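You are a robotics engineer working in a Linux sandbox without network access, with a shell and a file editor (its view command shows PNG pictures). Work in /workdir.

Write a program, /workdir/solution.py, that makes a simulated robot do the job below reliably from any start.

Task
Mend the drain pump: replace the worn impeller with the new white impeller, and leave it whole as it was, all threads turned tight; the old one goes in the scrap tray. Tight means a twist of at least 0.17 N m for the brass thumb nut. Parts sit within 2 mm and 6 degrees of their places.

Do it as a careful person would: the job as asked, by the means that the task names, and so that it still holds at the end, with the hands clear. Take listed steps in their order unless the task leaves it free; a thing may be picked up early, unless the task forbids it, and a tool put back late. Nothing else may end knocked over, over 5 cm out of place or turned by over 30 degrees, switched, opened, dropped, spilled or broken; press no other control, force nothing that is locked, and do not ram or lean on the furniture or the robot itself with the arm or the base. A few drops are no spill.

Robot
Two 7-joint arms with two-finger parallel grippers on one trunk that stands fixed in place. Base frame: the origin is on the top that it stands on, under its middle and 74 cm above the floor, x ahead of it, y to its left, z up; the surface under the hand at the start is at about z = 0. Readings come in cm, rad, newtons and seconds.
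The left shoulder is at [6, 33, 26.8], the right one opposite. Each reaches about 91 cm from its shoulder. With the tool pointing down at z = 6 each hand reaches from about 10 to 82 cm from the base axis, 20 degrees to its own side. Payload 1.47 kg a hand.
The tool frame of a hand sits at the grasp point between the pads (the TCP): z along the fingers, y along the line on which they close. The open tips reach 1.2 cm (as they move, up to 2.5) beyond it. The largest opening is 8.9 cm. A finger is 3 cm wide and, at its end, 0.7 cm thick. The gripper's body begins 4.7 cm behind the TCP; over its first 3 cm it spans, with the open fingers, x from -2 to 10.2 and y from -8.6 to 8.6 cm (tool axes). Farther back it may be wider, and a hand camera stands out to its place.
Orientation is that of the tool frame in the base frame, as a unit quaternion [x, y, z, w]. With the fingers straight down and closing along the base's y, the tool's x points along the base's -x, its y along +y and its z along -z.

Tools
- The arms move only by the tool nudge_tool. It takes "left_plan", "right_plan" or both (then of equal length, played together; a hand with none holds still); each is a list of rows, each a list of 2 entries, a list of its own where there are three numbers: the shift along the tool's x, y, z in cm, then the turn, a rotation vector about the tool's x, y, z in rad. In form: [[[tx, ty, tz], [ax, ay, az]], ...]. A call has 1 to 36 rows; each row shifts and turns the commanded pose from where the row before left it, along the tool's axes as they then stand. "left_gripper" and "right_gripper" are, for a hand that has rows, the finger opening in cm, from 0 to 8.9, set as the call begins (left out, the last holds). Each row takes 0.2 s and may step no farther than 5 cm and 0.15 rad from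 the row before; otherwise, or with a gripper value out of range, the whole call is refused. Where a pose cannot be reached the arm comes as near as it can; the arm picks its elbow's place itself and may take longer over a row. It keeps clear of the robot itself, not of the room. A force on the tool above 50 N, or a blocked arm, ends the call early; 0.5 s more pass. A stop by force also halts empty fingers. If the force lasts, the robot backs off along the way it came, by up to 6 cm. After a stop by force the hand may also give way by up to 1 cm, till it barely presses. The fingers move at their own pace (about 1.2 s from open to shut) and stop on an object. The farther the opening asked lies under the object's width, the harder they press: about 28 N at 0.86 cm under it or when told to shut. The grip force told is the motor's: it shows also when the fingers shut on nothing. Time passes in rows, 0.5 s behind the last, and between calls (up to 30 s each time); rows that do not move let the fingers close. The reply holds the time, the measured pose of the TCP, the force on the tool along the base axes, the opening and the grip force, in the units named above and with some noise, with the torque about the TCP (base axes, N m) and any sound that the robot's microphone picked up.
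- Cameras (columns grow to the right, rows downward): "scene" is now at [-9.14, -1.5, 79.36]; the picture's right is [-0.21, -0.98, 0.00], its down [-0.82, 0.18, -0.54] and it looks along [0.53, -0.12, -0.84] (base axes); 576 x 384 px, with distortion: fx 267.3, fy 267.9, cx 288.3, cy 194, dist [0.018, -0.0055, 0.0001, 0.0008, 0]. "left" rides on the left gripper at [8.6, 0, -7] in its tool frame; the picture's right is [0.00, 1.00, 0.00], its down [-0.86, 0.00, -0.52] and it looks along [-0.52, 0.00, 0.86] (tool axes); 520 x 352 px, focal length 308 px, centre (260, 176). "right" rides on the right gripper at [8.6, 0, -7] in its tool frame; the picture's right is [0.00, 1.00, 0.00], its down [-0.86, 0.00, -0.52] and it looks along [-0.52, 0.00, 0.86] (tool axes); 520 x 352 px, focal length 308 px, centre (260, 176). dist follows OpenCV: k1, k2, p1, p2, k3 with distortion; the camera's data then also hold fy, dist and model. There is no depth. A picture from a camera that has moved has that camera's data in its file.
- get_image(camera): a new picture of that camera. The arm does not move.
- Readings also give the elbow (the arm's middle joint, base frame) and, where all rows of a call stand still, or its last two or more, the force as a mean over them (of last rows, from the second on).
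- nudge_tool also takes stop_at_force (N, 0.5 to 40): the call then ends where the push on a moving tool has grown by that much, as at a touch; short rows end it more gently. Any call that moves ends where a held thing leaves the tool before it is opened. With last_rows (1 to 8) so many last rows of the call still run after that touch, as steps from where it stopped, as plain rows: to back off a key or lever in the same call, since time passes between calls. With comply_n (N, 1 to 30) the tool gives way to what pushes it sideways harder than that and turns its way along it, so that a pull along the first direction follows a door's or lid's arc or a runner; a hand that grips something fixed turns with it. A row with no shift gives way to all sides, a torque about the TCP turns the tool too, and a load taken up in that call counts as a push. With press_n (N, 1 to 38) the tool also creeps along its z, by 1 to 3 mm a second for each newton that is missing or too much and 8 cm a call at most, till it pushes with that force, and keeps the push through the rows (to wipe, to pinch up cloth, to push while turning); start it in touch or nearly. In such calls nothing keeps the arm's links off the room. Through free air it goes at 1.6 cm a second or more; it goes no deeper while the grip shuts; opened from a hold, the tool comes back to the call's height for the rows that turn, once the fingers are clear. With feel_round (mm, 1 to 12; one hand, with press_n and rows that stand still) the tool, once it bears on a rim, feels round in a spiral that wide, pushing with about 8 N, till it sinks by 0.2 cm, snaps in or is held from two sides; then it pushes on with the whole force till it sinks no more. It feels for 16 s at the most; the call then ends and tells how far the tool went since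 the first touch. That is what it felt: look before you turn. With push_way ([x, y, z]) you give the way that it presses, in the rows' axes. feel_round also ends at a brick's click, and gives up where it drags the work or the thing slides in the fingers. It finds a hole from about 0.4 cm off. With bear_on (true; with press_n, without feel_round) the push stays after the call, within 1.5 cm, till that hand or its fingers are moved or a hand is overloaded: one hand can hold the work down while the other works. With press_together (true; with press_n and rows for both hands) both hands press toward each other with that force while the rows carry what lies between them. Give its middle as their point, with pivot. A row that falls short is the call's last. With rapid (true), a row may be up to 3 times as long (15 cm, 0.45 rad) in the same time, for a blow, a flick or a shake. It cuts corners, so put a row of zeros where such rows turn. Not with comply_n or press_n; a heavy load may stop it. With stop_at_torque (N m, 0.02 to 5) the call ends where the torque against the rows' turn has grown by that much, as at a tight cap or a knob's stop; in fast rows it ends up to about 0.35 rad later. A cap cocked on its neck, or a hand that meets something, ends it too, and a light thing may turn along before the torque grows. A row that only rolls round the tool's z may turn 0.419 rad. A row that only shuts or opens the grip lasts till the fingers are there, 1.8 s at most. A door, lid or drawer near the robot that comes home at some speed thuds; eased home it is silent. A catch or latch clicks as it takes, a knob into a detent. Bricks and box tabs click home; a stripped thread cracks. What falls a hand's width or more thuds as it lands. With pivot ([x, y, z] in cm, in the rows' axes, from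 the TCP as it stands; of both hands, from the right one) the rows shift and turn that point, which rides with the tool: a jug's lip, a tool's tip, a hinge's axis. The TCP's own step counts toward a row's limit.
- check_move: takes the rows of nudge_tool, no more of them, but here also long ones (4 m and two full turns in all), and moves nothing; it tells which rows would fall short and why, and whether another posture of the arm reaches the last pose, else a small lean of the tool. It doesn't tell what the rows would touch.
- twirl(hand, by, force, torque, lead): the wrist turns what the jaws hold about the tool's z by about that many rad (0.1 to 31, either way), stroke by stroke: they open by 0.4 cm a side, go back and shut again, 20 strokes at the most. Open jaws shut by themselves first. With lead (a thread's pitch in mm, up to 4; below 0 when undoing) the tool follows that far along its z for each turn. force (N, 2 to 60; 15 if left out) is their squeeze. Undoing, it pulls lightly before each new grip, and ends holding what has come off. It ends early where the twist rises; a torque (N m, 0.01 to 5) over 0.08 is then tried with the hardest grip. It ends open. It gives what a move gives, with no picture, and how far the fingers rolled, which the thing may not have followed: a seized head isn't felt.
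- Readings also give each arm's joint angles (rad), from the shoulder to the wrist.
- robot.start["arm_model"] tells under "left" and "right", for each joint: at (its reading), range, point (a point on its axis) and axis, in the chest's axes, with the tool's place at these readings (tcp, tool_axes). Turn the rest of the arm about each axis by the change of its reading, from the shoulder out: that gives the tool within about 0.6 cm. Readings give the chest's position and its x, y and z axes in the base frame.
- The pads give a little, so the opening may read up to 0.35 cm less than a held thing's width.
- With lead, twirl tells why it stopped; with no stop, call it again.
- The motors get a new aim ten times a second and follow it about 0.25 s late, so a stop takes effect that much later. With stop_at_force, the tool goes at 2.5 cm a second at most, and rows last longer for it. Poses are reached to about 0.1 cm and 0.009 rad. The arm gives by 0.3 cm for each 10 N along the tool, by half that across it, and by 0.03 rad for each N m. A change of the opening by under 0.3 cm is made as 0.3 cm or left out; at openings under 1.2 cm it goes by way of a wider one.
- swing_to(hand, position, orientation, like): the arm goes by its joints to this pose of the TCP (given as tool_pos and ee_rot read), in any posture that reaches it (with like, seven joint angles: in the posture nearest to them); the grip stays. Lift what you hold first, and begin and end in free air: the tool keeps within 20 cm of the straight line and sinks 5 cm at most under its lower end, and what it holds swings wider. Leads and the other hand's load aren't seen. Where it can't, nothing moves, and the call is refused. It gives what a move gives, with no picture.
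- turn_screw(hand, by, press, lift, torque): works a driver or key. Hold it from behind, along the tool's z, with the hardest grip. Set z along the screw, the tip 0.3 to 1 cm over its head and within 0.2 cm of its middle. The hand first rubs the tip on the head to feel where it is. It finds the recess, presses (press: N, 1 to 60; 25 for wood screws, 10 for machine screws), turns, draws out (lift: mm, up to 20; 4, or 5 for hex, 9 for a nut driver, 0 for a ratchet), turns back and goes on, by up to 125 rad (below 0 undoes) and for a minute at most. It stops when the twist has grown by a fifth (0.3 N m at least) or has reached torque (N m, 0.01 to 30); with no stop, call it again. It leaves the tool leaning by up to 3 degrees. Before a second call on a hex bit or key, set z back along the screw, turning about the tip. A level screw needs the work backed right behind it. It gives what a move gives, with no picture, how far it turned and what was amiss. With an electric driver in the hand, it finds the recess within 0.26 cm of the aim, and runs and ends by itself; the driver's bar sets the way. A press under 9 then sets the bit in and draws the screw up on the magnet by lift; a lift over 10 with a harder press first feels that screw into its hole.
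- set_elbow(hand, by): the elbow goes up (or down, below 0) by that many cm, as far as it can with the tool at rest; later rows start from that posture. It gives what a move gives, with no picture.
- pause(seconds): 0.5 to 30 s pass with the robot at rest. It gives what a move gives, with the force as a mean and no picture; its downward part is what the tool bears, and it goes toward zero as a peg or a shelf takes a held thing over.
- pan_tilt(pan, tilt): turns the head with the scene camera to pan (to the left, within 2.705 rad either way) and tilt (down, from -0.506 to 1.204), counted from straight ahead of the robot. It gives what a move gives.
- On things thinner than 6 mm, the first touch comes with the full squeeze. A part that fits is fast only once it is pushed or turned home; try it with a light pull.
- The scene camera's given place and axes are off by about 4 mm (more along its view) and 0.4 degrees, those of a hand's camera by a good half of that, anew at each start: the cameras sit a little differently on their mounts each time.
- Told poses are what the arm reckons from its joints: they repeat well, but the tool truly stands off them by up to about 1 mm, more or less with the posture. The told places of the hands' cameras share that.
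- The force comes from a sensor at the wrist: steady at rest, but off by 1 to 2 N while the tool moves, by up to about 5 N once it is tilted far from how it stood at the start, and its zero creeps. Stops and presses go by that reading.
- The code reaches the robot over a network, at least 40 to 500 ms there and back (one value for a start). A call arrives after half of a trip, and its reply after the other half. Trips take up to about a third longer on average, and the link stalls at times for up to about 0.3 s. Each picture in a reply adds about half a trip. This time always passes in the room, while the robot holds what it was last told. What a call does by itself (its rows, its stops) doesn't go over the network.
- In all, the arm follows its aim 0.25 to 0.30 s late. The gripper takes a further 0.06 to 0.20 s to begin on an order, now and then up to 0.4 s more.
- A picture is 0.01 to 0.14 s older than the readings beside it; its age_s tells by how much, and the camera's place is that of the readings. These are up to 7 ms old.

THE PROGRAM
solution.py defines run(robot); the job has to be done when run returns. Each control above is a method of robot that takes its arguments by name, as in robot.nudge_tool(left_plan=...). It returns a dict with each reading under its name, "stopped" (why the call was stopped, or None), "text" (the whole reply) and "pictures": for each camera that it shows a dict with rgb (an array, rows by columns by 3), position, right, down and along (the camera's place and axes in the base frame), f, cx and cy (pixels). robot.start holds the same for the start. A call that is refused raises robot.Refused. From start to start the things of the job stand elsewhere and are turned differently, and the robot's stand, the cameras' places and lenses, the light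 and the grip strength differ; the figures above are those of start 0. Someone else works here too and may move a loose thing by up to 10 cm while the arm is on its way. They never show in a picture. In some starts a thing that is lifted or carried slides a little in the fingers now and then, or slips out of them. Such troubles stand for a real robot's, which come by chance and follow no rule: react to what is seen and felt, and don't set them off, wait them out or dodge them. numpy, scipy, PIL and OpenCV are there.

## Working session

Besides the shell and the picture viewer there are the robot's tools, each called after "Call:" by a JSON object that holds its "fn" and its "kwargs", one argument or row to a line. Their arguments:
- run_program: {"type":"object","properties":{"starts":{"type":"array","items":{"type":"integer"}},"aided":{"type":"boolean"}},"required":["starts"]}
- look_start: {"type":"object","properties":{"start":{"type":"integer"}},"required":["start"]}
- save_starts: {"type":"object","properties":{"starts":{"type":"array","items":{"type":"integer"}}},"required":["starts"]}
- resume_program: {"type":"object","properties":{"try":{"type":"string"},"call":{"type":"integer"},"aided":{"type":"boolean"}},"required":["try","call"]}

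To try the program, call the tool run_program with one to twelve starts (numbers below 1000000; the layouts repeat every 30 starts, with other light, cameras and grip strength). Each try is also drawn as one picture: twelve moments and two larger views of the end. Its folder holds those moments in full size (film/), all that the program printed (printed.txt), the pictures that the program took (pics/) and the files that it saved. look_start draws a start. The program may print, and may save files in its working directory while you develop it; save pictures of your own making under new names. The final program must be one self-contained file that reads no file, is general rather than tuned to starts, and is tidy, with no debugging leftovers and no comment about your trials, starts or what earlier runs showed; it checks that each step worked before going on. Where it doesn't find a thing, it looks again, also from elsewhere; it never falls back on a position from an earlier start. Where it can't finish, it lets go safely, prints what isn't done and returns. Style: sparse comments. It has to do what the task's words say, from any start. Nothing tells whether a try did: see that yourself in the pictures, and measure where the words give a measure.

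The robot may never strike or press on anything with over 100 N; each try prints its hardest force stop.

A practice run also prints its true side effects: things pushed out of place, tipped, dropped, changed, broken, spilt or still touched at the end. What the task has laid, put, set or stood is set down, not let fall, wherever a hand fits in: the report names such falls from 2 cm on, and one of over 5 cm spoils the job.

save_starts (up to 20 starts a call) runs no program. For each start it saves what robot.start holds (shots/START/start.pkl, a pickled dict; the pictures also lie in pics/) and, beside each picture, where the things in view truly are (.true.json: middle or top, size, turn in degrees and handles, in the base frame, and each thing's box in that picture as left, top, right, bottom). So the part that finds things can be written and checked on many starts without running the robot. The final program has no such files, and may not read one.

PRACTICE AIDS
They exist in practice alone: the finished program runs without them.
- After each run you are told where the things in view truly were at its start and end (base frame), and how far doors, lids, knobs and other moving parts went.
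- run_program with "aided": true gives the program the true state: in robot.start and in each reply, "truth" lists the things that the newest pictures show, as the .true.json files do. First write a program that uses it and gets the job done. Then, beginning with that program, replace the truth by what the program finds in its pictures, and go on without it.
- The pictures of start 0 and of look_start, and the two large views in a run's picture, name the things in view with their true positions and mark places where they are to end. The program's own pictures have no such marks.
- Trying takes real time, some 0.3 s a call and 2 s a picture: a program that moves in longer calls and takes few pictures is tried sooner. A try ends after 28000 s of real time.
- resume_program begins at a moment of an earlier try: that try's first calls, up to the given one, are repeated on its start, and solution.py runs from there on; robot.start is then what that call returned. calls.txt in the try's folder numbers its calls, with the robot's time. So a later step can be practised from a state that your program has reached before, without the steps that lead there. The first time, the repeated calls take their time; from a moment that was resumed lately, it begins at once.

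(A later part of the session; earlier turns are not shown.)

View /workdir/v/scenes0.png

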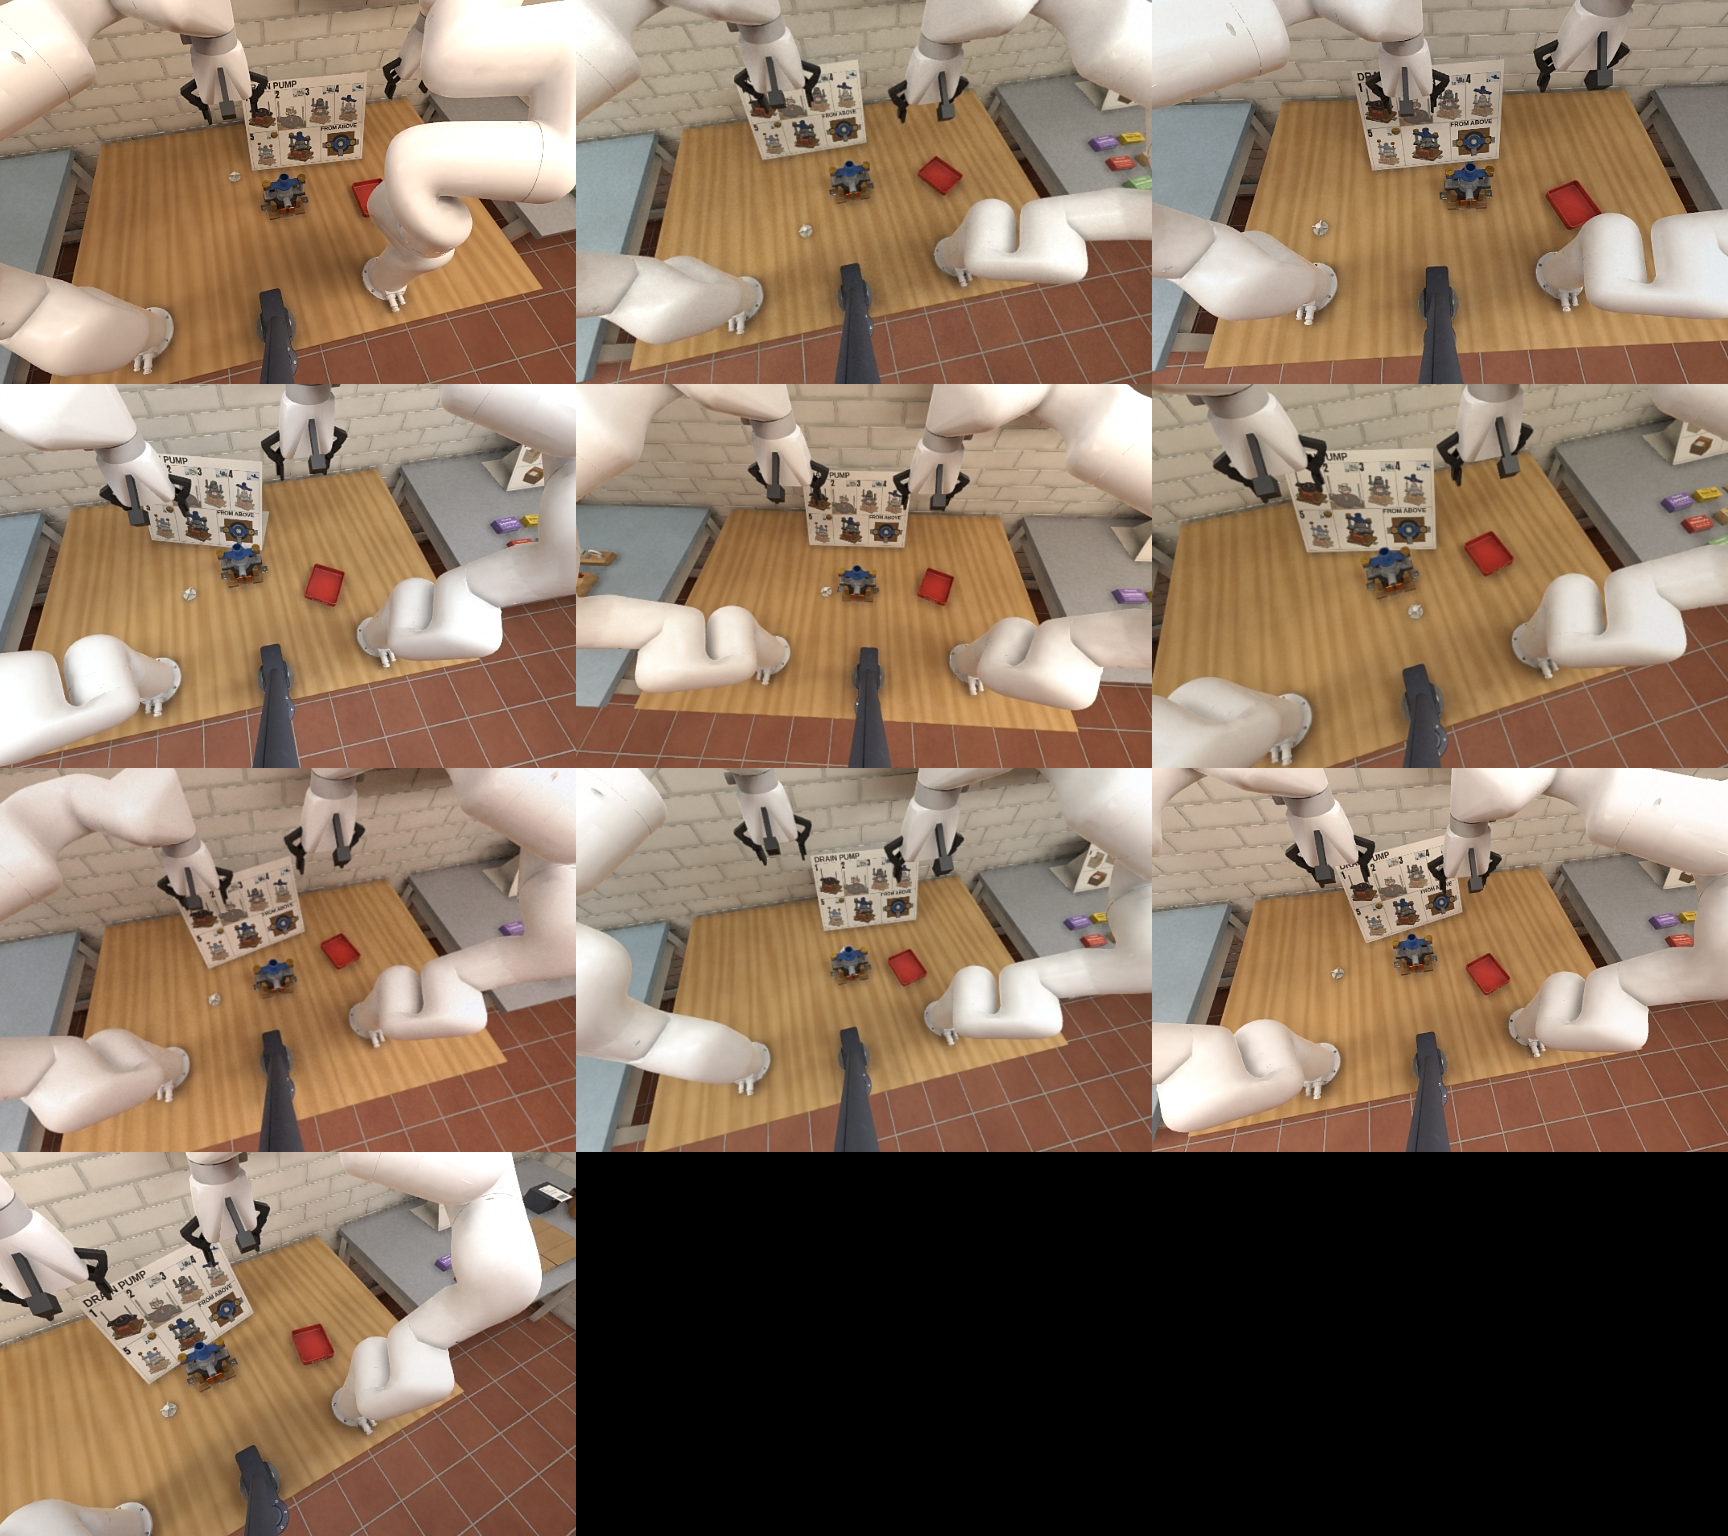

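```bash
cd /workdir; mkdir -p dev; cat > dev/base.py <<'EOF'
import numpy as np
import cv2
from scipy.spatial.transform import Rotation as Rot

DOWN = Rot.from_quat([0, 1, 0, 0])

def rz(a):
    return Rot.from_rotvec([0, 0, a])

class Hand:
    def __init__(self, robot, name, st):
        self.robot, self.name = robot, name
        self.last = st
        self.sync(st)
    def sync(self, r):
        self.last = r
        self.p = np.array(r[self.name + '_tool_pos'], float)
        self.R = Rot.from_quat(r[self.name + '_ee_rot'])
    def rows(self, p, R, step=4.0, turn=0.14):
        p = np.array(p, float)
        rv = (self.R.inv() * R).as_rotvec()
        n = max(1, int(np.ceil(np.linalg.norm(p - self.p) / step)), int(np.ceil(np.linalg.norm(rv) / turn)))
        out = []
        Rc = self.R
        for i in range(n):
            out.append([Rc.inv().apply((p - self.p) / n).tolist(), (rv / n).tolist()])
            Rc = Rc * Rot.from_rotvec(rv / n)
        return out
    def go(self, p, R=None, grip=None, step=4.0, **kw):
        R = self.R if R is None else R
        rows = self.rows(p, R, step)
        for i in range(0, len(rows), 36):
            a = {self.name + '_plan': rows[i:i + 36]}
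            if grip is not None: a[self.name + '_gripper'] = grip
            r = self.robot.nudge_tool(**a, **kw)
        self.sync(r)
        return r
    def view(self, target, dist, az, el):
        """camera looks at target from direction az (base yaw of the view ray), el below horizon"""
        along = np.array([np.cos(el) * np.cos(az), np.cos(el) * np.sin(az), -np.sin(el)])
        right = np.array([-np.sin(az), np.cos(az), 0.0])
        down = np.cross(along, right)
        Cb = np.c_[right, down, along]
        a = np.array([-0.5167, 0, 0.8562]); r_ = np.array([0, 1.0, 0])
        Ct = np.c_[r_, np.cross(a, r_), a]
        R = Rot.from_matrix(Cb @ Ct.T)
        cam = np.array(target) - dist * along
        return cam - R.apply([8.6, 0, -7]), R
EOF
cat dev/base.py > solution.py; cat >> solution.py <<'EOF'

def run(robot):
    st = robot.start
    T = {t['name']: t for t in st['truth']}
    print(st['truth'])
    L = Hand(robot, 'left', st); R = Hand(robot, 'right', st)
    R.go(R.p + [0, -15, 0])
    lf = np.array(T['leaflet']['centre'])
    for dy in (12, 0, -12):
        for dz, dx in ((6, 3), (-6, -3)):
            p, Q = L.view(lf + [dx, dy, dz], 20, 0, np.radians(48))
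            r = L.go(p, Q)
            print(p, r['text'])
            print({k: type(v) for k, v in r.items()})
            robot.get_image(camera='left')
EOF
```

```text
(no output)
```

Call:
{"fn": "run_program", "kwargs": {
  "starts": [1],
  "aided": true
}}

```text
start 1: the program ran to its end; ended at 16 s after 13 calls; force stops 0; side effects: none; picture: runs/004_start1/film.png
truly, at the start (base frame, cm): white impeller middle [23.6, 12.8, 1.2], turned 99.0 degrees; pump housing middle [35.3, -5.0, 9.4], turned -90.0 degrees; inlet lid middle [36.8, -5.0, 13.6], turned -90.0 degrees; brass thumb nut middle [36.8, 0.4, 13.5], turned -90.0 degrees; brass thumb nut middle [36.8, -10.4, 13.5], turned -90.0 degrees; scrap tray inside top [35.7, -38.3, 0.3], turned -57.0 degrees; scrap tray middle [35.7, -38.3, 1.4], turned -57.0 degrees; leaflet middle [66.6, 6.5, 13.3], turned -89.0 degrees
truly, at the end (base frame, cm): white impeller middle [23.6, 12.8, 1.2], turned 99.0 degrees; pump housing middle [35.3, -5.0, 9.4], turned -90.0 degrees; inlet lid middle [36.8, -5.0, 13.6], turned -90.0 degrees; brass thumb nut middle [36.8, 0.4, 13.5], turned -90.0 degrees; brass thumb nut middle [36.8, -10.4, 13.5], turned -90.0 degrees; scrap tray inside top [35.7, -38.3, 0.3], turned -57.0 degrees; leaflet middle [66.6, 6.5, 13.3], turned -89.0 degrees; scrap tray middle [35.7, -38.3, 1.4], turned -57.0 degrees
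lass 'NoneType'>, 'text': <class 'str'>, 'time_s': <class 'float'>, 'left_tool_pos': <class 'list'>, 'left_ee_rot': <class 'list'>, 'left_force': <class 'list'>, 'left_torque': <class 'list'>, 'left_gripper_width': <class 'float'>, 'left_grasp_force': <class 'float'>, 'left_joint angles': <class 'list'>, 'left_elbow': <class 'list'>, 'right_tool_pos': <class 'list'>, 'right_ee_rot': <class 'list'>, 'right_force': <class 'list'>, 'right_torque': <class 'list'>, 'right_gripper_width': <class 'float'>, 'right_grasp_force': <class 'float'>, 'right_joint angles': <class 'list'>, 'right_elbow': <class 'list'>, "left joints allow a turn about the tool's z of": <class 'list'>, 'chest position': <class 'list'>, 'chest axes': <class 'list'>, 'head pan, tilt': <class 'list'>, 'truth': <class 'list'>, 'pictures': <class 'dict'>}
[59.98497005 -5.5        16.91367386] time_s: 15.5
left_tool_pos: [60.05, -5.65, 16.94]
left_ee_rot: [0.001, 0.996, 0.0, 0.094]
left_force: [-0.1, 0.0, -0.1]
left_torque: [0.0, -0.02, 0.0]
left_gripper_width: 8.88
left_grasp_force: 0.1
left_joint angles: [0.721, 0.607, -0.091, 1.414, -0.073, 0.974, -2.456]
left_elbow: [22.1, 19.5, 47.89]
right_tool_pos: [31.93, -37.73, 37.98]
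right_ee_rot: [0.0, 1.0, 0.0, 0.0]
right_force: [0.0, 0.1, 0.3]
right_torque: [-0.02, 0.0, 0.0]
right_gripper_width: 8.88
right_grasp_force: 0.0
right_joint angles: [0.956, -0.972, -0.567, 2.162, -0.476, 1.838, -2.665]
right_elbow: [-4.19, -52.39, 47.0]
left joints allow a turn about the tool's z of: [0.698, -5.934]
chest position: [0.0, -0.0, 26.79]
chest axes: [[1.0, 0.0, 0.0], [0.0, 1.0, 0.0], [0.0, 0.0, 1.0]]
head pan, tilt: [-0.187, 1.058]
{'stopped': <class 'NoneType'>, 'text': <class 'str'>, 'time_s': <class 'float'>, 'left_tool_pos': <class 'list'>, 'left_ee_rot': <class 'list'>, 'left_force': <class 'list'>, 'left_torque': <class 'list'>, 'left_gripper_width': <class 'float'>, 'left_grasp_force': <class 'float'>, 'left_joint angles': <class 'list'>, 'left_elbow': <class 'list'>, 'right_tool_pos': <class 'list'>, 'right_ee_rot': <class 'list'>, 'right_force': <class 'list'>, 'right_torque': <class 'list'>, 'right_gripper_width': <class 'float'>, 'right_grasp_force': <class 'float'>, 'right_joint angles': <class 'list'>, 'right_elbow': <class 'list'>, "left joints allow a turn about the tool's z of": <class 'list'>, 'chest position': <class 'list'>, 'chest axes': <class 'list'>, 'head pan, tilt': <class 'list'>, 'truth': <class 'list'>, 'pictures': <class 'dict'>}
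```

```bash
cd /workdir; ls -R runs/004_start1 | head -80; cat runs/004_start1/calls.txt | cut -c1-300; cat > dev/mont.py <<'EOF'
import sys
from PIL import Image, ImageDraw
out=sys.argv[1]; cols=int(sys.argv[2]); sc=float(sys.argv[3]); fs=sys.argv[4:]
ims=[Image.open(f).convert('RGB') for f in fs]
w=int(max(i.width for i in ims)*sc); h=int(max(i.height for i in ims)*sc)
M=Image.new('RGB',(w*cols,h*((len(ims)+cols-1)//cols)))
for k,(i,f) in enumerate(zip(ims,fs)):
    i=i.resize((int(i.width*sc),int(i.height*sc)),Image.LANCZOS)
    ImageDraw.Draw(i).text((3,3),'/'.join(f.split('/')[-3::2]),fill=(0,255,0))
    M.paste(i,((k%cols)*w,(k//cols)*h))
M.save(out)
EOF
```

```text
runs/004_start1:
calls.txt
film
film.png
pics
printed.txt
solution.py

runs/004_start1/film:
00_0s.png
01_0s.png
02_6s.png
03_6s.png
04_6s.png
05_6s.png
06_13s.png
07_13s.png
08_13s.png
09_13s.png
10_16s.png
11_16s.png

runs/004_start1/pics:
000_left.json
000_left.png
000_right.json
000_right.png
000_scene.json
000_scene.png
003_left.json
003_left.png
006_left.json
006_left.png
008_left.json
008_left.png
010_left.json
010_left.png
013_left.json
013_left.png
015_left.json
015_left.png
1 1.7 s nudge_tool
2 4.1 s nudge_tool
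3 4.4 s get_image
4 6.1 s nudge_tool
5 6.4 s get_image
6 8.4 s nudge_tool
7 8.7 s get_image
8 10.6 s nudge_tool
9 10.9 s get_image
10 13.2 s nudge_tool
11 13.4 s get_image
12 15.5 s nudge_tool
13 15.7 s get_image
```

```bash
cd /workdir; python3 -c "
from PIL import Image
fs=['013','008','003','015','010','006']
M=Image.new('RGB',(780*3,528*2))
for k,f in enumerate(['003','008','013','006','010','015']):
    M.paste(Image.open(f'runs/004_start1/pics/{f}_left.png').rotate(180).resize((780,528),Image.LANCZOS),((k%3)*780,(k//3)*528))
M.save('v/a.png')"
```

```text
(no output)
```

View /workdir/v/a.png

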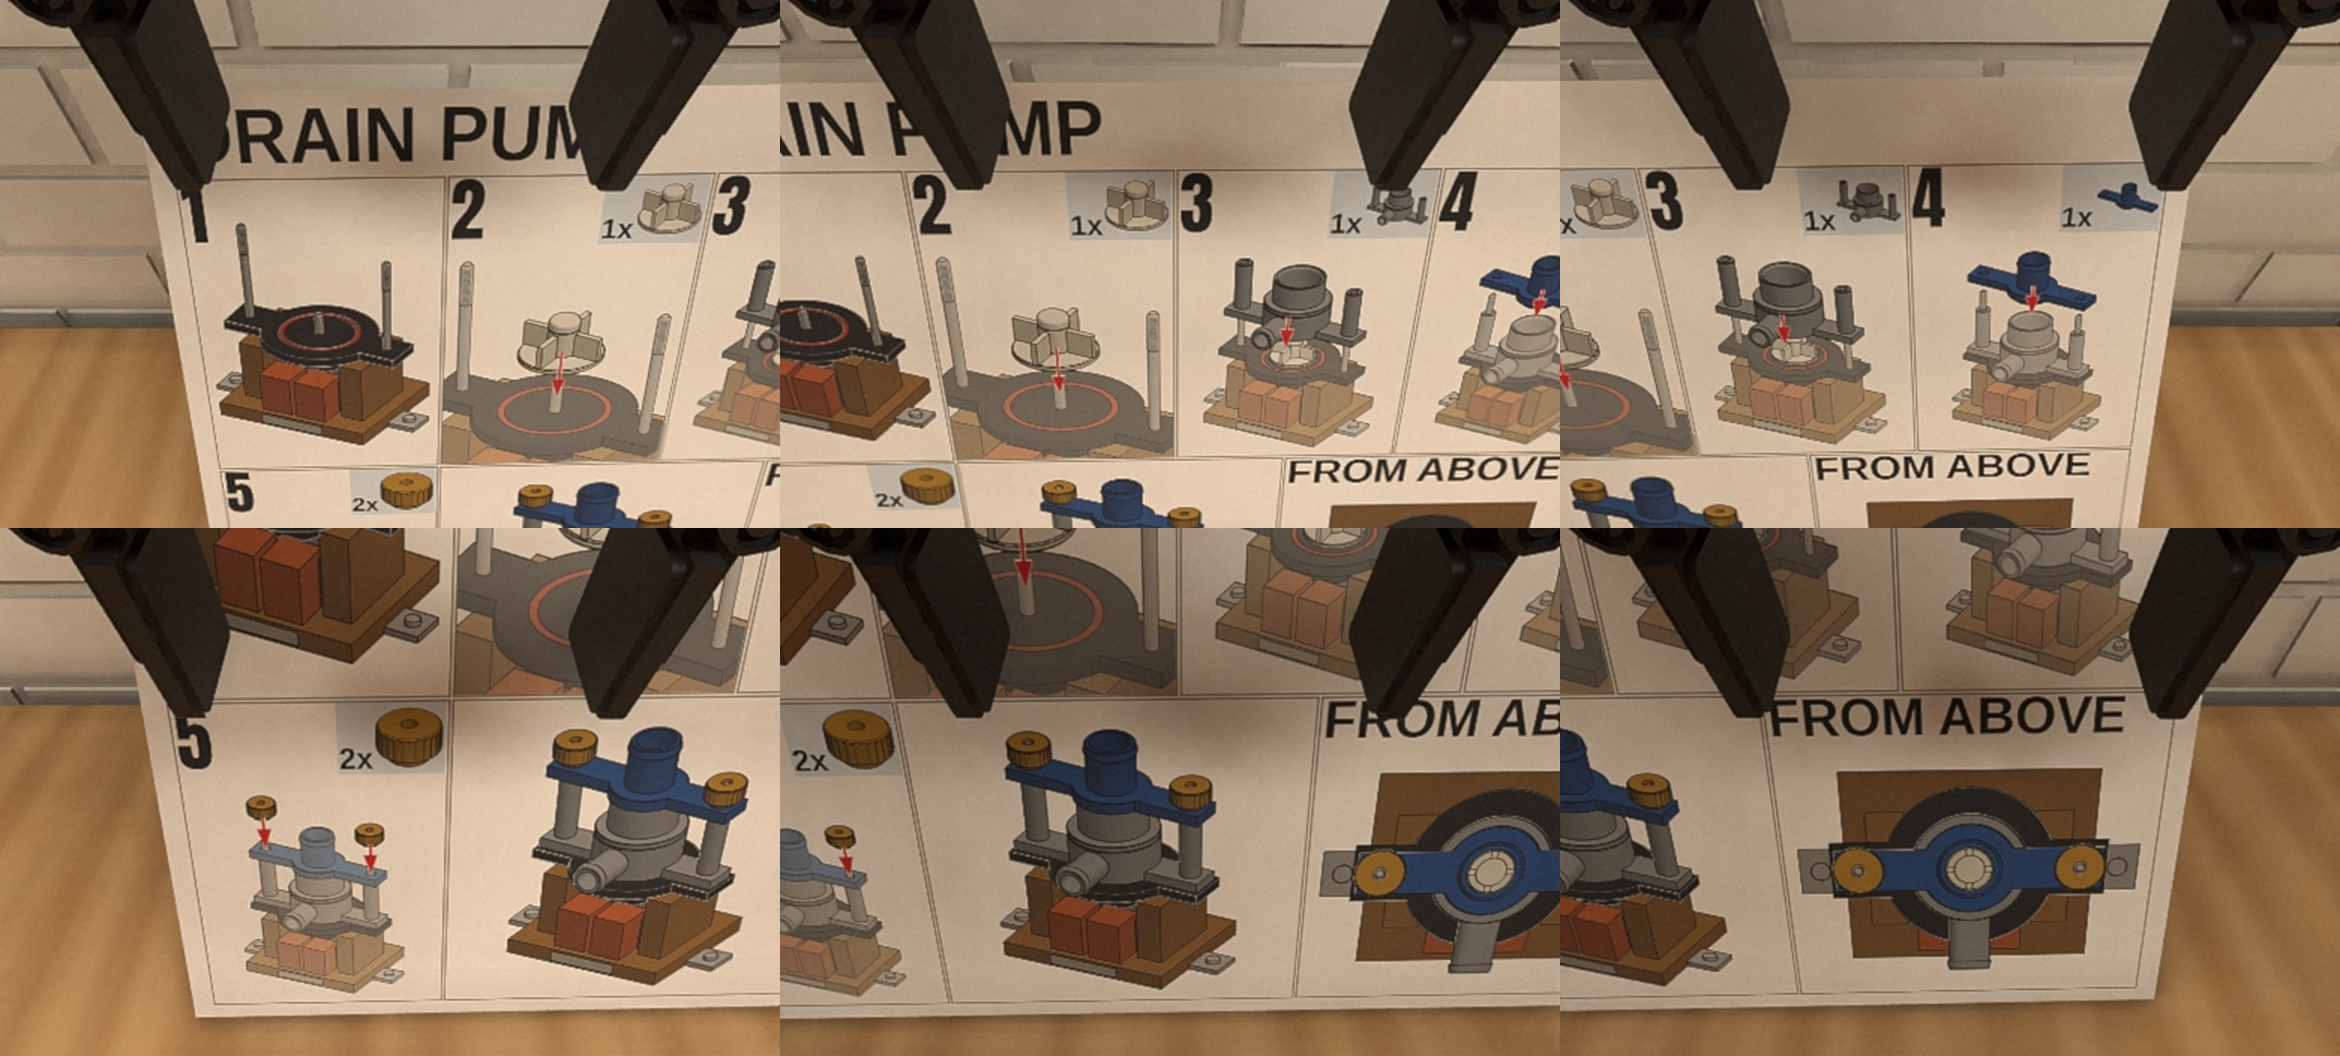

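```bash
cd /workdir; cat dev/base.py > solution.py; cat >> solution.py <<'EOF'

def run(robot):
    st = robot.start
    T = {t['name']: t for t in st['truth']}
    L = Hand(robot, 'left', st); R = Hand(robot, 'right', st)
    R.go(R.p + [0, -15, 0])
    c = np.array(T['inlet lid']['centre']); c[2] = 11
    def shot(t, d, az, el):
        p, Q = L.view(t, d, np.radians(az), np.radians(el))
        r = L.go(p, Q)
        print(np.round(p, 1), r['left_tool_pos'], r['left_joint angles'], r.get("left joints allow a turn about the tool's z of"), r['stopped'], list(r['pictures']))
        r = robot.get_image(camera='left')
        print(list(r.keys()))
    shot(c, 22, 0, 60)
    shot(c, 22, 0, 90)
    shot(c, 22, 0, 40)
    shot(c, 22, 0, 20)
    shot(c, 24, -45, 40)
    shot(c, 24, -90, 40)
    shot(c, 24, -90, 20)
    L.go([30, 15, 30], DOWN)
    w = np.array(T['white impeller']['centre'])
    shot(w, 15, 0, 60)
    shot(w, 15, 0, 90)
    shot(w, 15, -40, 40)
    r = robot.check_move(left_plan=[[[0,0,-10],[0,0,0]]])
    print(r)
EOF
```

```text
(no output)
```

Call:
{"fn": "run_program", "kwargs": {
  "starts": [1],
  "aided": true
}}

```text
start 1: the program ran to its end; ended at 30 s after 23 calls; force stops 0; side effects: none; picture: runs/005_start1/film.png
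truly, at the start (base frame, cm): white impeller middle [23.6, 12.8, 1.2], turned 99.0 degrees; pump housing middle [35.3, -5.0, 9.4], turned -90.0 degrees; inlet lid middle [36.8, -5.0, 13.6], turned -90.0 degrees; brass thumb nut middle [36.8, 0.4, 13.5], turned -90.0 degrees; brass thumb nut middle [36.8, -10.4, 13.5], turned -90.0 degrees; scrap tray inside top [35.7, -38.3, 0.3], turned -57.0 degrees; scrap tray middle [35.7, -38.3, 1.4], turned -57.0 degrees; leaflet middle [66.6, 6.5, 13.3], turned -89.0 degrees
truly, at the end (base frame, cm): white impeller middle [23.6, 12.8, 1.2], turned 99.0 degrees; pump housing middle [35.3, -5.0, 9.4], turned -90.0 degrees; inlet lid middle [36.8, -5.0, 13.6], turned -90.0 degrees; brass thumb nut middle [36.8, 0.4, 13.5], turned -90.0 degrees; brass thumb nut middle [36.8, -10.4, 13.5], turned -90.0 degrees; scrap tray inside top [35.7, -38.3, 0.3], turned -57.0 degrees; scrap tray middle [35.7, -38.3, 1.4], turned -57.0 degrees; leaflet middle [66.6, 6.5, 13.3], turned -89.0 degrees
['stopped', 'text', 'taken', 'truth', 'pictures']
[30.4 -5.  21.3] [30.2, -5.0, 21.33] [0.799, -0.154, 0.309, 2.306, -0.328, 0.853, -1.829] [1.222, -5.76] None []
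['stopped', 'text', 'taken', 'truth', 'pictures']
[27.2 -5.  18.5] [27.3, -4.96, 18.47] [0.794, -0.154, 0.511, 2.443, -0.829, 0.836, -1.255] [1.745, -4.363] None []
['stopped', 'text', 'taken', 'truth', 'pictures']
[31.2  0.6 22.6] [31.22, 0.65, 22.63] [1.105, -0.424, -0.176, 2.564, -0.183, 0.674, -2.876] [0.873, -6.283] None []
['stopped', 'text', 'taken', 'truth', 'pictures']
[36.8  3.  22.6] [36.79, 3.05, 22.69] [2.519, -1.778, -0.988, 2.279, -1.374, 1.82, -3.058] [0.0, -6.283] None []
['stopped', 'text', 'taken', 'truth', 'pictures']
[36.8  6.5 19.2] [36.65, 3.55, 21.96] [2.588, -2.018, -0.894, 2.335, -1.499, 1.969, -3.06] [0.0, -6.109] None []
['stopped', 'text', 'taken', 'truth', 'pictures']
[24.6 12.8  7. ] [24.54, 12.91, 6.99] [2.133, -1.609, -1.374, 2.779, -1.379, 1.674, -1.372] [1.745, -4.538] None []
['stopped', 'text', 'taken', 'truth', 'pictures']
[27.3 12.8  5.8] [27.34, 12.76, 5.73] [2.213, -1.702, -1.525, 2.374, -1.082, 1.744, -1.621] [1.396, -5.76] None []
['stopped', 'text', 'taken', 'truth', 'pictures']
[22.8 13.5  7. ] [22.79, 13.46, 7.12] [1.765, -1.676, -1.426, 3.133, -1.719, 1.515, -2.089] [0.873, -5.236] None []
['stopped', 'text', 'taken', 'truth', 'pictures']
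{'stopped': None, 'text': 'every row is in reach', 'every row is in reach': '', 'truth': [{'name': 'white impeller', 'centre': [23.6, 12.8, 1.2], 'size': [4.2, 4.2, 2.3], 'yaw': 99.0, 'tilt': 0, 'foot_top_z': [0.0, 2.3]}, {'name': 'pump housing', 'centre': [35.3, -5.0, 9.4], 'size': [13.0, 8.8, 5.2], 'yaw': -90.0, 'tilt': 0, 'foot_top_z': [6.8, 12.0]}, {'name': 'inlet lid', 'centre': [36.8, -5.0, 13.6], 'size': [13.0, 4.8, 4.4], 'yaw': -90.0, 'tilt': 0, 'foot_top_z': [11.4, 15.8]}, {'name': 'brass thumb nut', 'centre': [36.8, 0.4, 13.5], 'size': [2.5, 2.5, 1.5], 'yaw': -90.0, 'tilt': 0, 'foot_top_z': [12.8, 14.3]}, {'name': 'brass thumb nut', 'centre': [36.8, -10.4, 13.5], 'size': [2.5, 2.5, 1.5], 'yaw': -90.0, 'tilt': 0, 'foot_top_z': [12.8, 14.3]}, {'name': 'scrap tray inside', 'top': [35.7, -38.3, 0.3], 'size': [9.6, 11.6], 'yaw': -57.0}, {'name': 'scrap tray', 'centre': [35.7, -38.3, 1.4], 'size': [11.0, 13.0, 2.8], 'yaw': -57.0, 'tilt': 0, 'foot_top_z': [0.0, 2.8]}, {'name': 'leaflet', 'centre': [66.6, 6.5, 13.3], 'size': [42.0, 19.3, 26.5], 'yaw': -89.0, 'tilt': 0, 'foot_top_z': [0.0, 26.5]}], 'pictures': {}}
```

```bash
cd /workdir; ls runs/005_start1/pics/*left.png; cat > dev/mont.py <<'EOF'
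import sys
from PIL import Image, ImageDraw
out=sys.argv[1]; cols=int(sys.argv[2]); sc=float(sys.argv[3]); fs=sys.argv[4:]
ims=[Image.open(f).convert('RGB') for f in fs]
w=int(max(i.width for i in ims)*sc); h=int(max(i.height for i in ims)*sc)
M=Image.new('RGB',(w*cols,h*((len(ims)+cols-1)//cols)))
for k,(i,f) in enumerate(zip(ims,fs)):
    i=i.resize((int(i.width*sc),int(i.height*sc)),Image.LANCZOS)
    ImageDraw.Draw(i).text((3,3),'/'.join(f.split('/')[-3::2]),fill=(0,255,0))
    M.paste(i,((k%cols)*w,(k//cols)*h))
M.save(out)
EOF
python3 -c "
from PIL import Image
import glob
fs=sorted(glob.glob('runs/005_start1/pics/*left.png'))[1:]
M=Image.new('RGB',(600*4,600*3))
for k,f in enumerate(fs):
    M.paste(Image.open(f).rotate(180).crop((120,36,400,316)).resize((600,600),Image.LANCZOS),((k%4)*600,(k//4)*600))
M.save('v/a.png')"
```

```text
runs/005_start1/pics/000_left.png
runs/005_start1/pics/003_left.png
runs/005_start1/pics/006_left.png
runs/005_start1/pics/008_left.png
runs/005_start1/pics/010_left.png
runs/005_start1/pics/013_left.png
runs/005_start1/pics/015_left.png
runs/005_start1/pics/018_left.png
runs/005_start1/pics/022_left.png
runs/005_start1/pics/024_left.png
runs/005_start1/pics/026_left.png
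```

View /workdir/v/a.png

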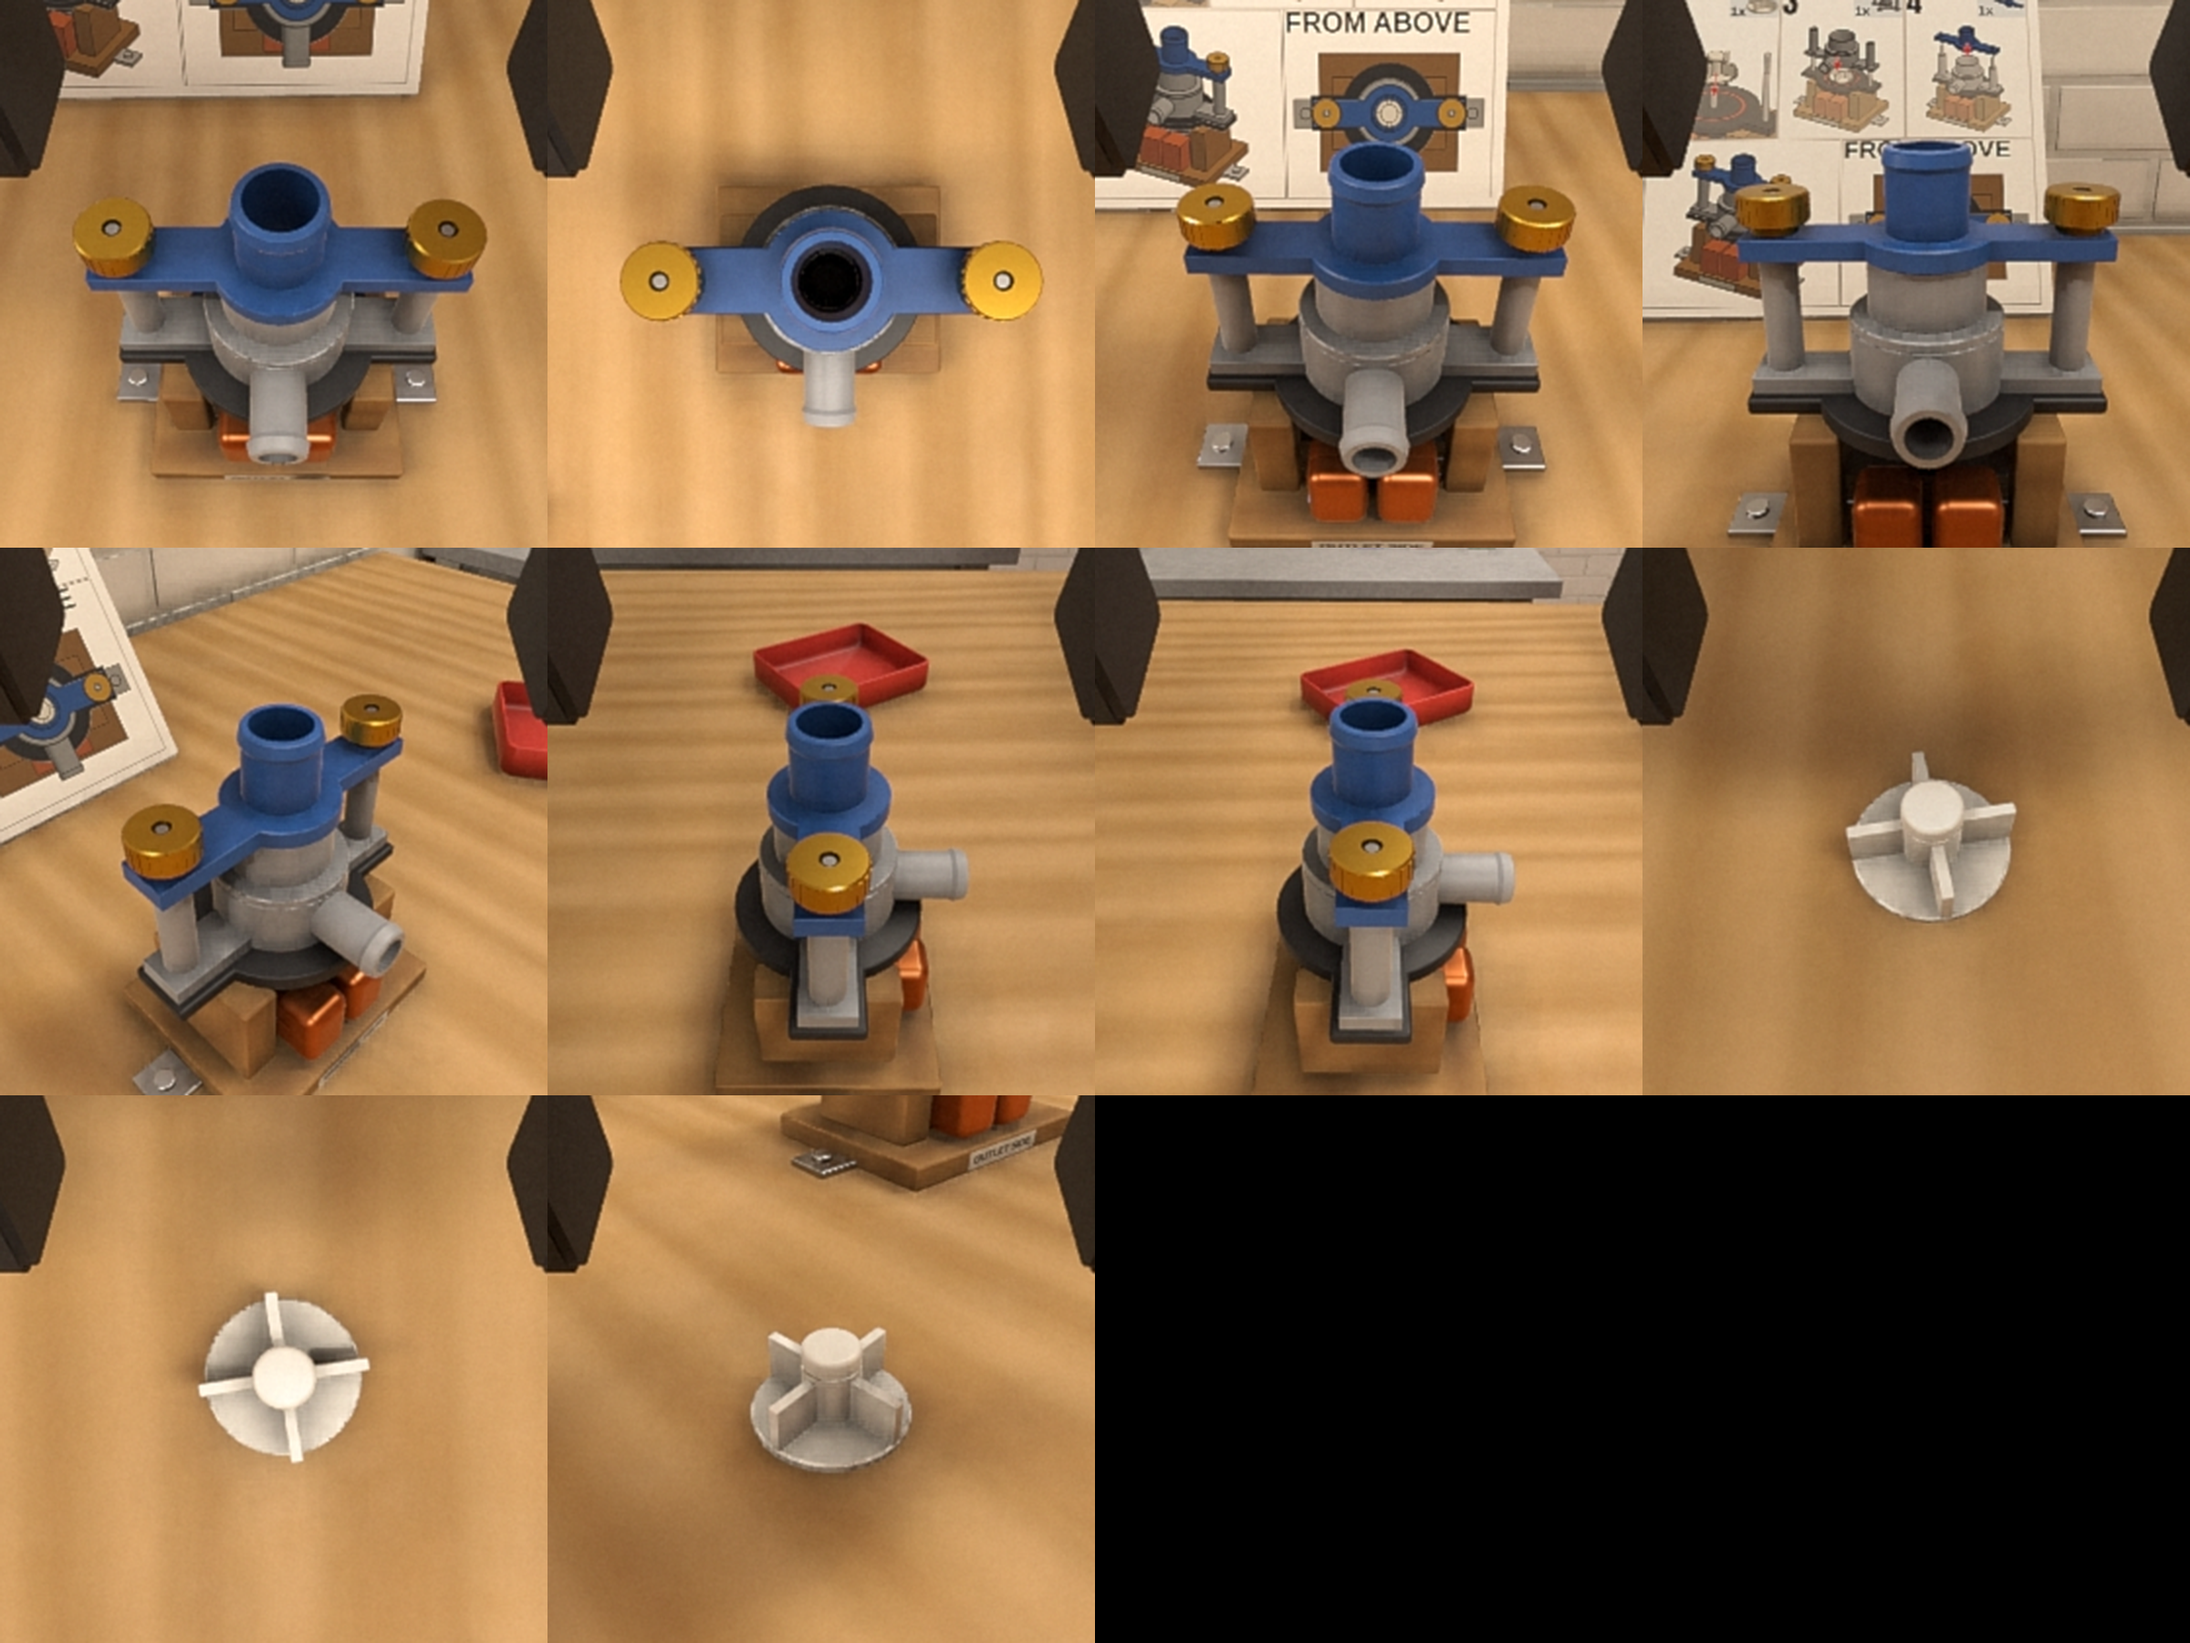

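```bash
cd /workdir; cat >> dev/base.py <<'EOF'
    def exact(self, p, R=None, grip=None, tol=0.02, **kw):
        R = self.R if R is None else R
        r = self.go(p, R, grip, **kw)
        for i in range(3):
            if np.linalg.norm(self.p - p) < tol and (self.R.inv() * R).magnitude() < 0.003: break
            r = self.go(p, R)
        return r
    def grip(self, w):
        r = self.robot.nudge_tool(**{self.name + '_plan': [[[0, 0, 0], [0, 0, 0]]], self.name + '_gripper': w})
        self.sync(r); return r
    def show(self, tag, r=None, things=()):
        r = r or self.last; n = self.name
        print(tag, 't', r['time_s'], 'p', r[n + '_tool_pos'], 'rv', np.round((Rot.from_quat(r[n + '_ee_rot']) * DOWN.inv()).as_rotvec(), 3), 'F', r[n + '_force'], 'T', r[n + '_torque'], 'w', r[n + '_gripper_width'], r[n + '_grasp_force'], 'j7', r[n + '_joint angles'][6], r['stopped'])
        std = ('time_s', 'left_', 'right_', 'chest', 'head', 'left j', 'right j')
        for l in r['text'].split('\n'):
            if not l.startswith(std): print('   >', l)
        for t in r.get('truth', []):
            if any(k in t['name'] for k in things): print('      ', {k: v for k, v in t.items() if k not in ('box',)})
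    def pic(self):
        return self.robot.get_image(camera=self.name)

def tip(w):
    s = (w - 1.797) / 11
    return 1.2 + 5.5 * np.sqrt(1 - s * s) - 4.204
EOF
cat dev/base.py > solution.py; cat >> solution.py <<'EOF'

def run(robot):
    st = robot.start
    T = {t['name']: t for t in st['truth']}
    L = Hand(robot, 'left', st); R = Hand(robot, 'right', st)
    R.go(R.p + [0, -15, 0])
    c = np.array(T['inlet lid']['centre']); c[2] = 0
    # tip height against the table
    for w in (2.5, 5.0, 8.8):
        L.exact([30, 22, 4], DOWN, w); L.grip(w)
        L.go([30, 22, 0.5], step=0.2, stop_at_force=3); L.show('touch %s pred %.2f' % (w, tip(w)))
        L.go([30, 22, 4])
    L.go([30, 22, 24], grip=3.6)
    n = c + [0, 5.4, 0]
    L.exact(n + [0, 0, 20], DOWN); L.show('above'); L.pic()
    L.exact(n + [0, 0, 15.65], DOWN); L.show('at'); L.pic()
    L.grip(2.0); L.show('gripped'); L.pic()
    for k in range(3):
        r = robot.twirl(hand='left', by=-6.28, force=20, lead=-1.0, torque=0.6); L.sync(r)
        L.show('twirl', things=['nut']); r = L.pic()
        print([t for t in r['truth'] if 'nut' in t['name']])
EOF
```

```text
(no output)
```

Call:
{"fn": "run_program", "kwargs": {
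  "starts": [1],
  "aided": true
}}

```text
start 1: the program ran to its end; ended at 148 s after 41 calls; force stops 0; side effects: none; picture: runs/006_start1/film.png
truly, at the start (base frame, cm): white impeller middle [23.6, 12.8, 1.2], turned 99.0 degrees; pump housing middle [35.3, -5.0, 9.4], turned -90.0 degrees; inlet lid middle [36.8, -5.0, 13.6], turned -90.0 degrees; brass thumb nut middle [36.8, 0.4, 13.5], turned -90.0 degrees; brass thumb nut middle [36.8, -10.4, 13.5], turned -90.0 degrees; scrap tray inside top [35.7, -38.3, 0.3], turned -57.0 degrees; scrap tray middle [35.7, -38.3, 1.4], turned -57.0 degrees; leaflet middle [66.6, 6.5, 13.3], turned -89.0 degrees
truly, at the end (base frame, cm): white impeller middle [23.6, 12.8, 1.2], turned 99.0 degrees; pump housing middle [35.3, -5.0, 9.4], turned -90.0 degrees; inlet lid middle [36.8, -5.0, 13.6], turned -90.0 degrees; brass thumb nut middle [36.8, 0.4, 13.8], turned -92.0 degrees; brass thumb nut middle [36.8, -10.4, 13.5], turned -90.0 degrees; scrap tray inside top [35.7, -38.3, 0.3], turned -57.0 degrees; leaflet middle [66.6, 6.5, 13.3], turned -89.0 degrees; scrap tray middle [35.7, -38.3, 1.4], turned -57.0 degrees
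.02, -0.04, 0.0] w 3.56 0.1 j7 -2.335 None
at t 46.7 p [36.85, 0.39, 15.63] rv [ 0.002  0.008 -0.002] F [-0.3, -0.1, -0.3] T [0.02, -0.04, 0.0] w 3.56 0.1 j7 -2.334 None
gripped t 49.2 p [36.86, 0.4, 15.65] rv [ 0.002  0.008 -0.002] F [-0.1, 0.0, -0.1] T [0.0, 0.02, 0.0] w 2.48 15.8 j7 -2.334 None
twirl t 74.6 p [36.86, 0.38, 15.8] rv [ 1.600e-02 -3.000e-03  3.138e+00] F [-0.4, 0.2, -0.1] T [-0.03, -0.06, 0.0] w 3.8 0.1 j7 0.808 None
   > fingers rolled: -6.283
   > strokes: 3
       {'name': 'brass thumb nut', 'centre': [36.8, 0.4, 13.6], 'size': [2.5, 2.5, 1.5], 'yaw': -90.0, 'tilt': 0, 'foot_top_z': [12.9, 14.4]}
       {'name': 'brass thumb nut', 'centre': [36.8, -10.4, 13.5], 'size': [2.5, 2.5, 1.5], 'yaw': -90.0, 'tilt': 0, 'foot_top_z': [12.8, 14.3]}
[{'name': 'brass thumb nut', 'centre': [36.8, 0.4, 13.6], 'size': [2.5, 2.5, 1.5], 'yaw': -90.0, 'tilt': 0, 'foot_top_z': [12.9, 14.4]}, {'name': 'brass thumb nut', 'centre': [36.8, -10.4, 13.5], 'size': [2.5, 2.5, 1.5], 'yaw': -90.0, 'tilt': 0, 'foot_top_z': [12.8, 14.3]}]
twirl t 110.1 p [36.86, 0.39, 15.85] rv [0.019 0.009 3.136] F [0.1, 0.0, 0.2] T [0.01, 0.0, 0.01] w 3.8 0.0 j7 0.798 None
   > fingers rolled: -6.283
   > strokes: 4
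       {'name': 'brass thumb nut', 'centre': [36.8, 0.4, 13.7], 'size': [2.5, 2.5, 1.5], 'yaw': -91.0, 'tilt': 0, 'foot_top_z': [13.0, 14.5]}
       {'name': 'brass thumb nut', 'centre': [36.8, -10.4, 13.5], 'size': [2.5, 2.5, 1.5], 'yaw': -90.0, 'tilt': 0, 'foot_top_z': [12.8, 14.3]}
[{'name': 'brass thumb nut', 'centre': [36.8, 0.4, 13.7], 'size': [2.5, 2.5, 1.5], 'yaw': -91.0, 'tilt': 0, 'foot_top_z': [13.0, 14.5]}, {'name': 'brass thumb nut', 'centre': [36.8, -10.4, 13.5], 'size': [2.5, 2.5, 1.5], 'yaw': -90.0, 'tilt': 0, 'foot_top_z': [12.8, 14.3]}]
twirl t 147.8 p [36.8, 0.41, 15.93] rv [0.016 0.025 3.129] F [-0.2, -0.1, -0.2] T [0.0, -0.02, 0.01] w 3.8 0.1 j7 0.782 None
   > fingers rolled: -6.283
   > strokes: 4
       {'name': 'brass thumb nut', 'centre': [36.8, 0.4, 13.8], 'size': [2.5, 2.5, 1.5], 'yaw': -92.0, 'tilt': 0, 'foot_top_z': [13.1, 14.6]}
       {'name': 'brass thumb nut', 'centre': [36.8, -10.4, 13.5], 'size': [2.5, 2.5, 1.5], 'yaw': -90.0, 'tilt': 0, 'foot_top_z': [12.8, 14.3]}
[{'name': 'brass thumb nut', 'centre': [36.8, 0.4, 13.8], 'size': [2.5, 2.5, 1.5], 'yaw': -92.0, 'tilt': 0, 'foot_top_z': [13.1, 14.6]}, {'name': 'brass thumb nut', 'centre': [36.8, -10.4, 13.5], 'size': [2.5, 2.5, 1.5], 'yaw': -90.0, 'tilt': 0, 'foot_top_z': [12.8, 14.3]}]
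```

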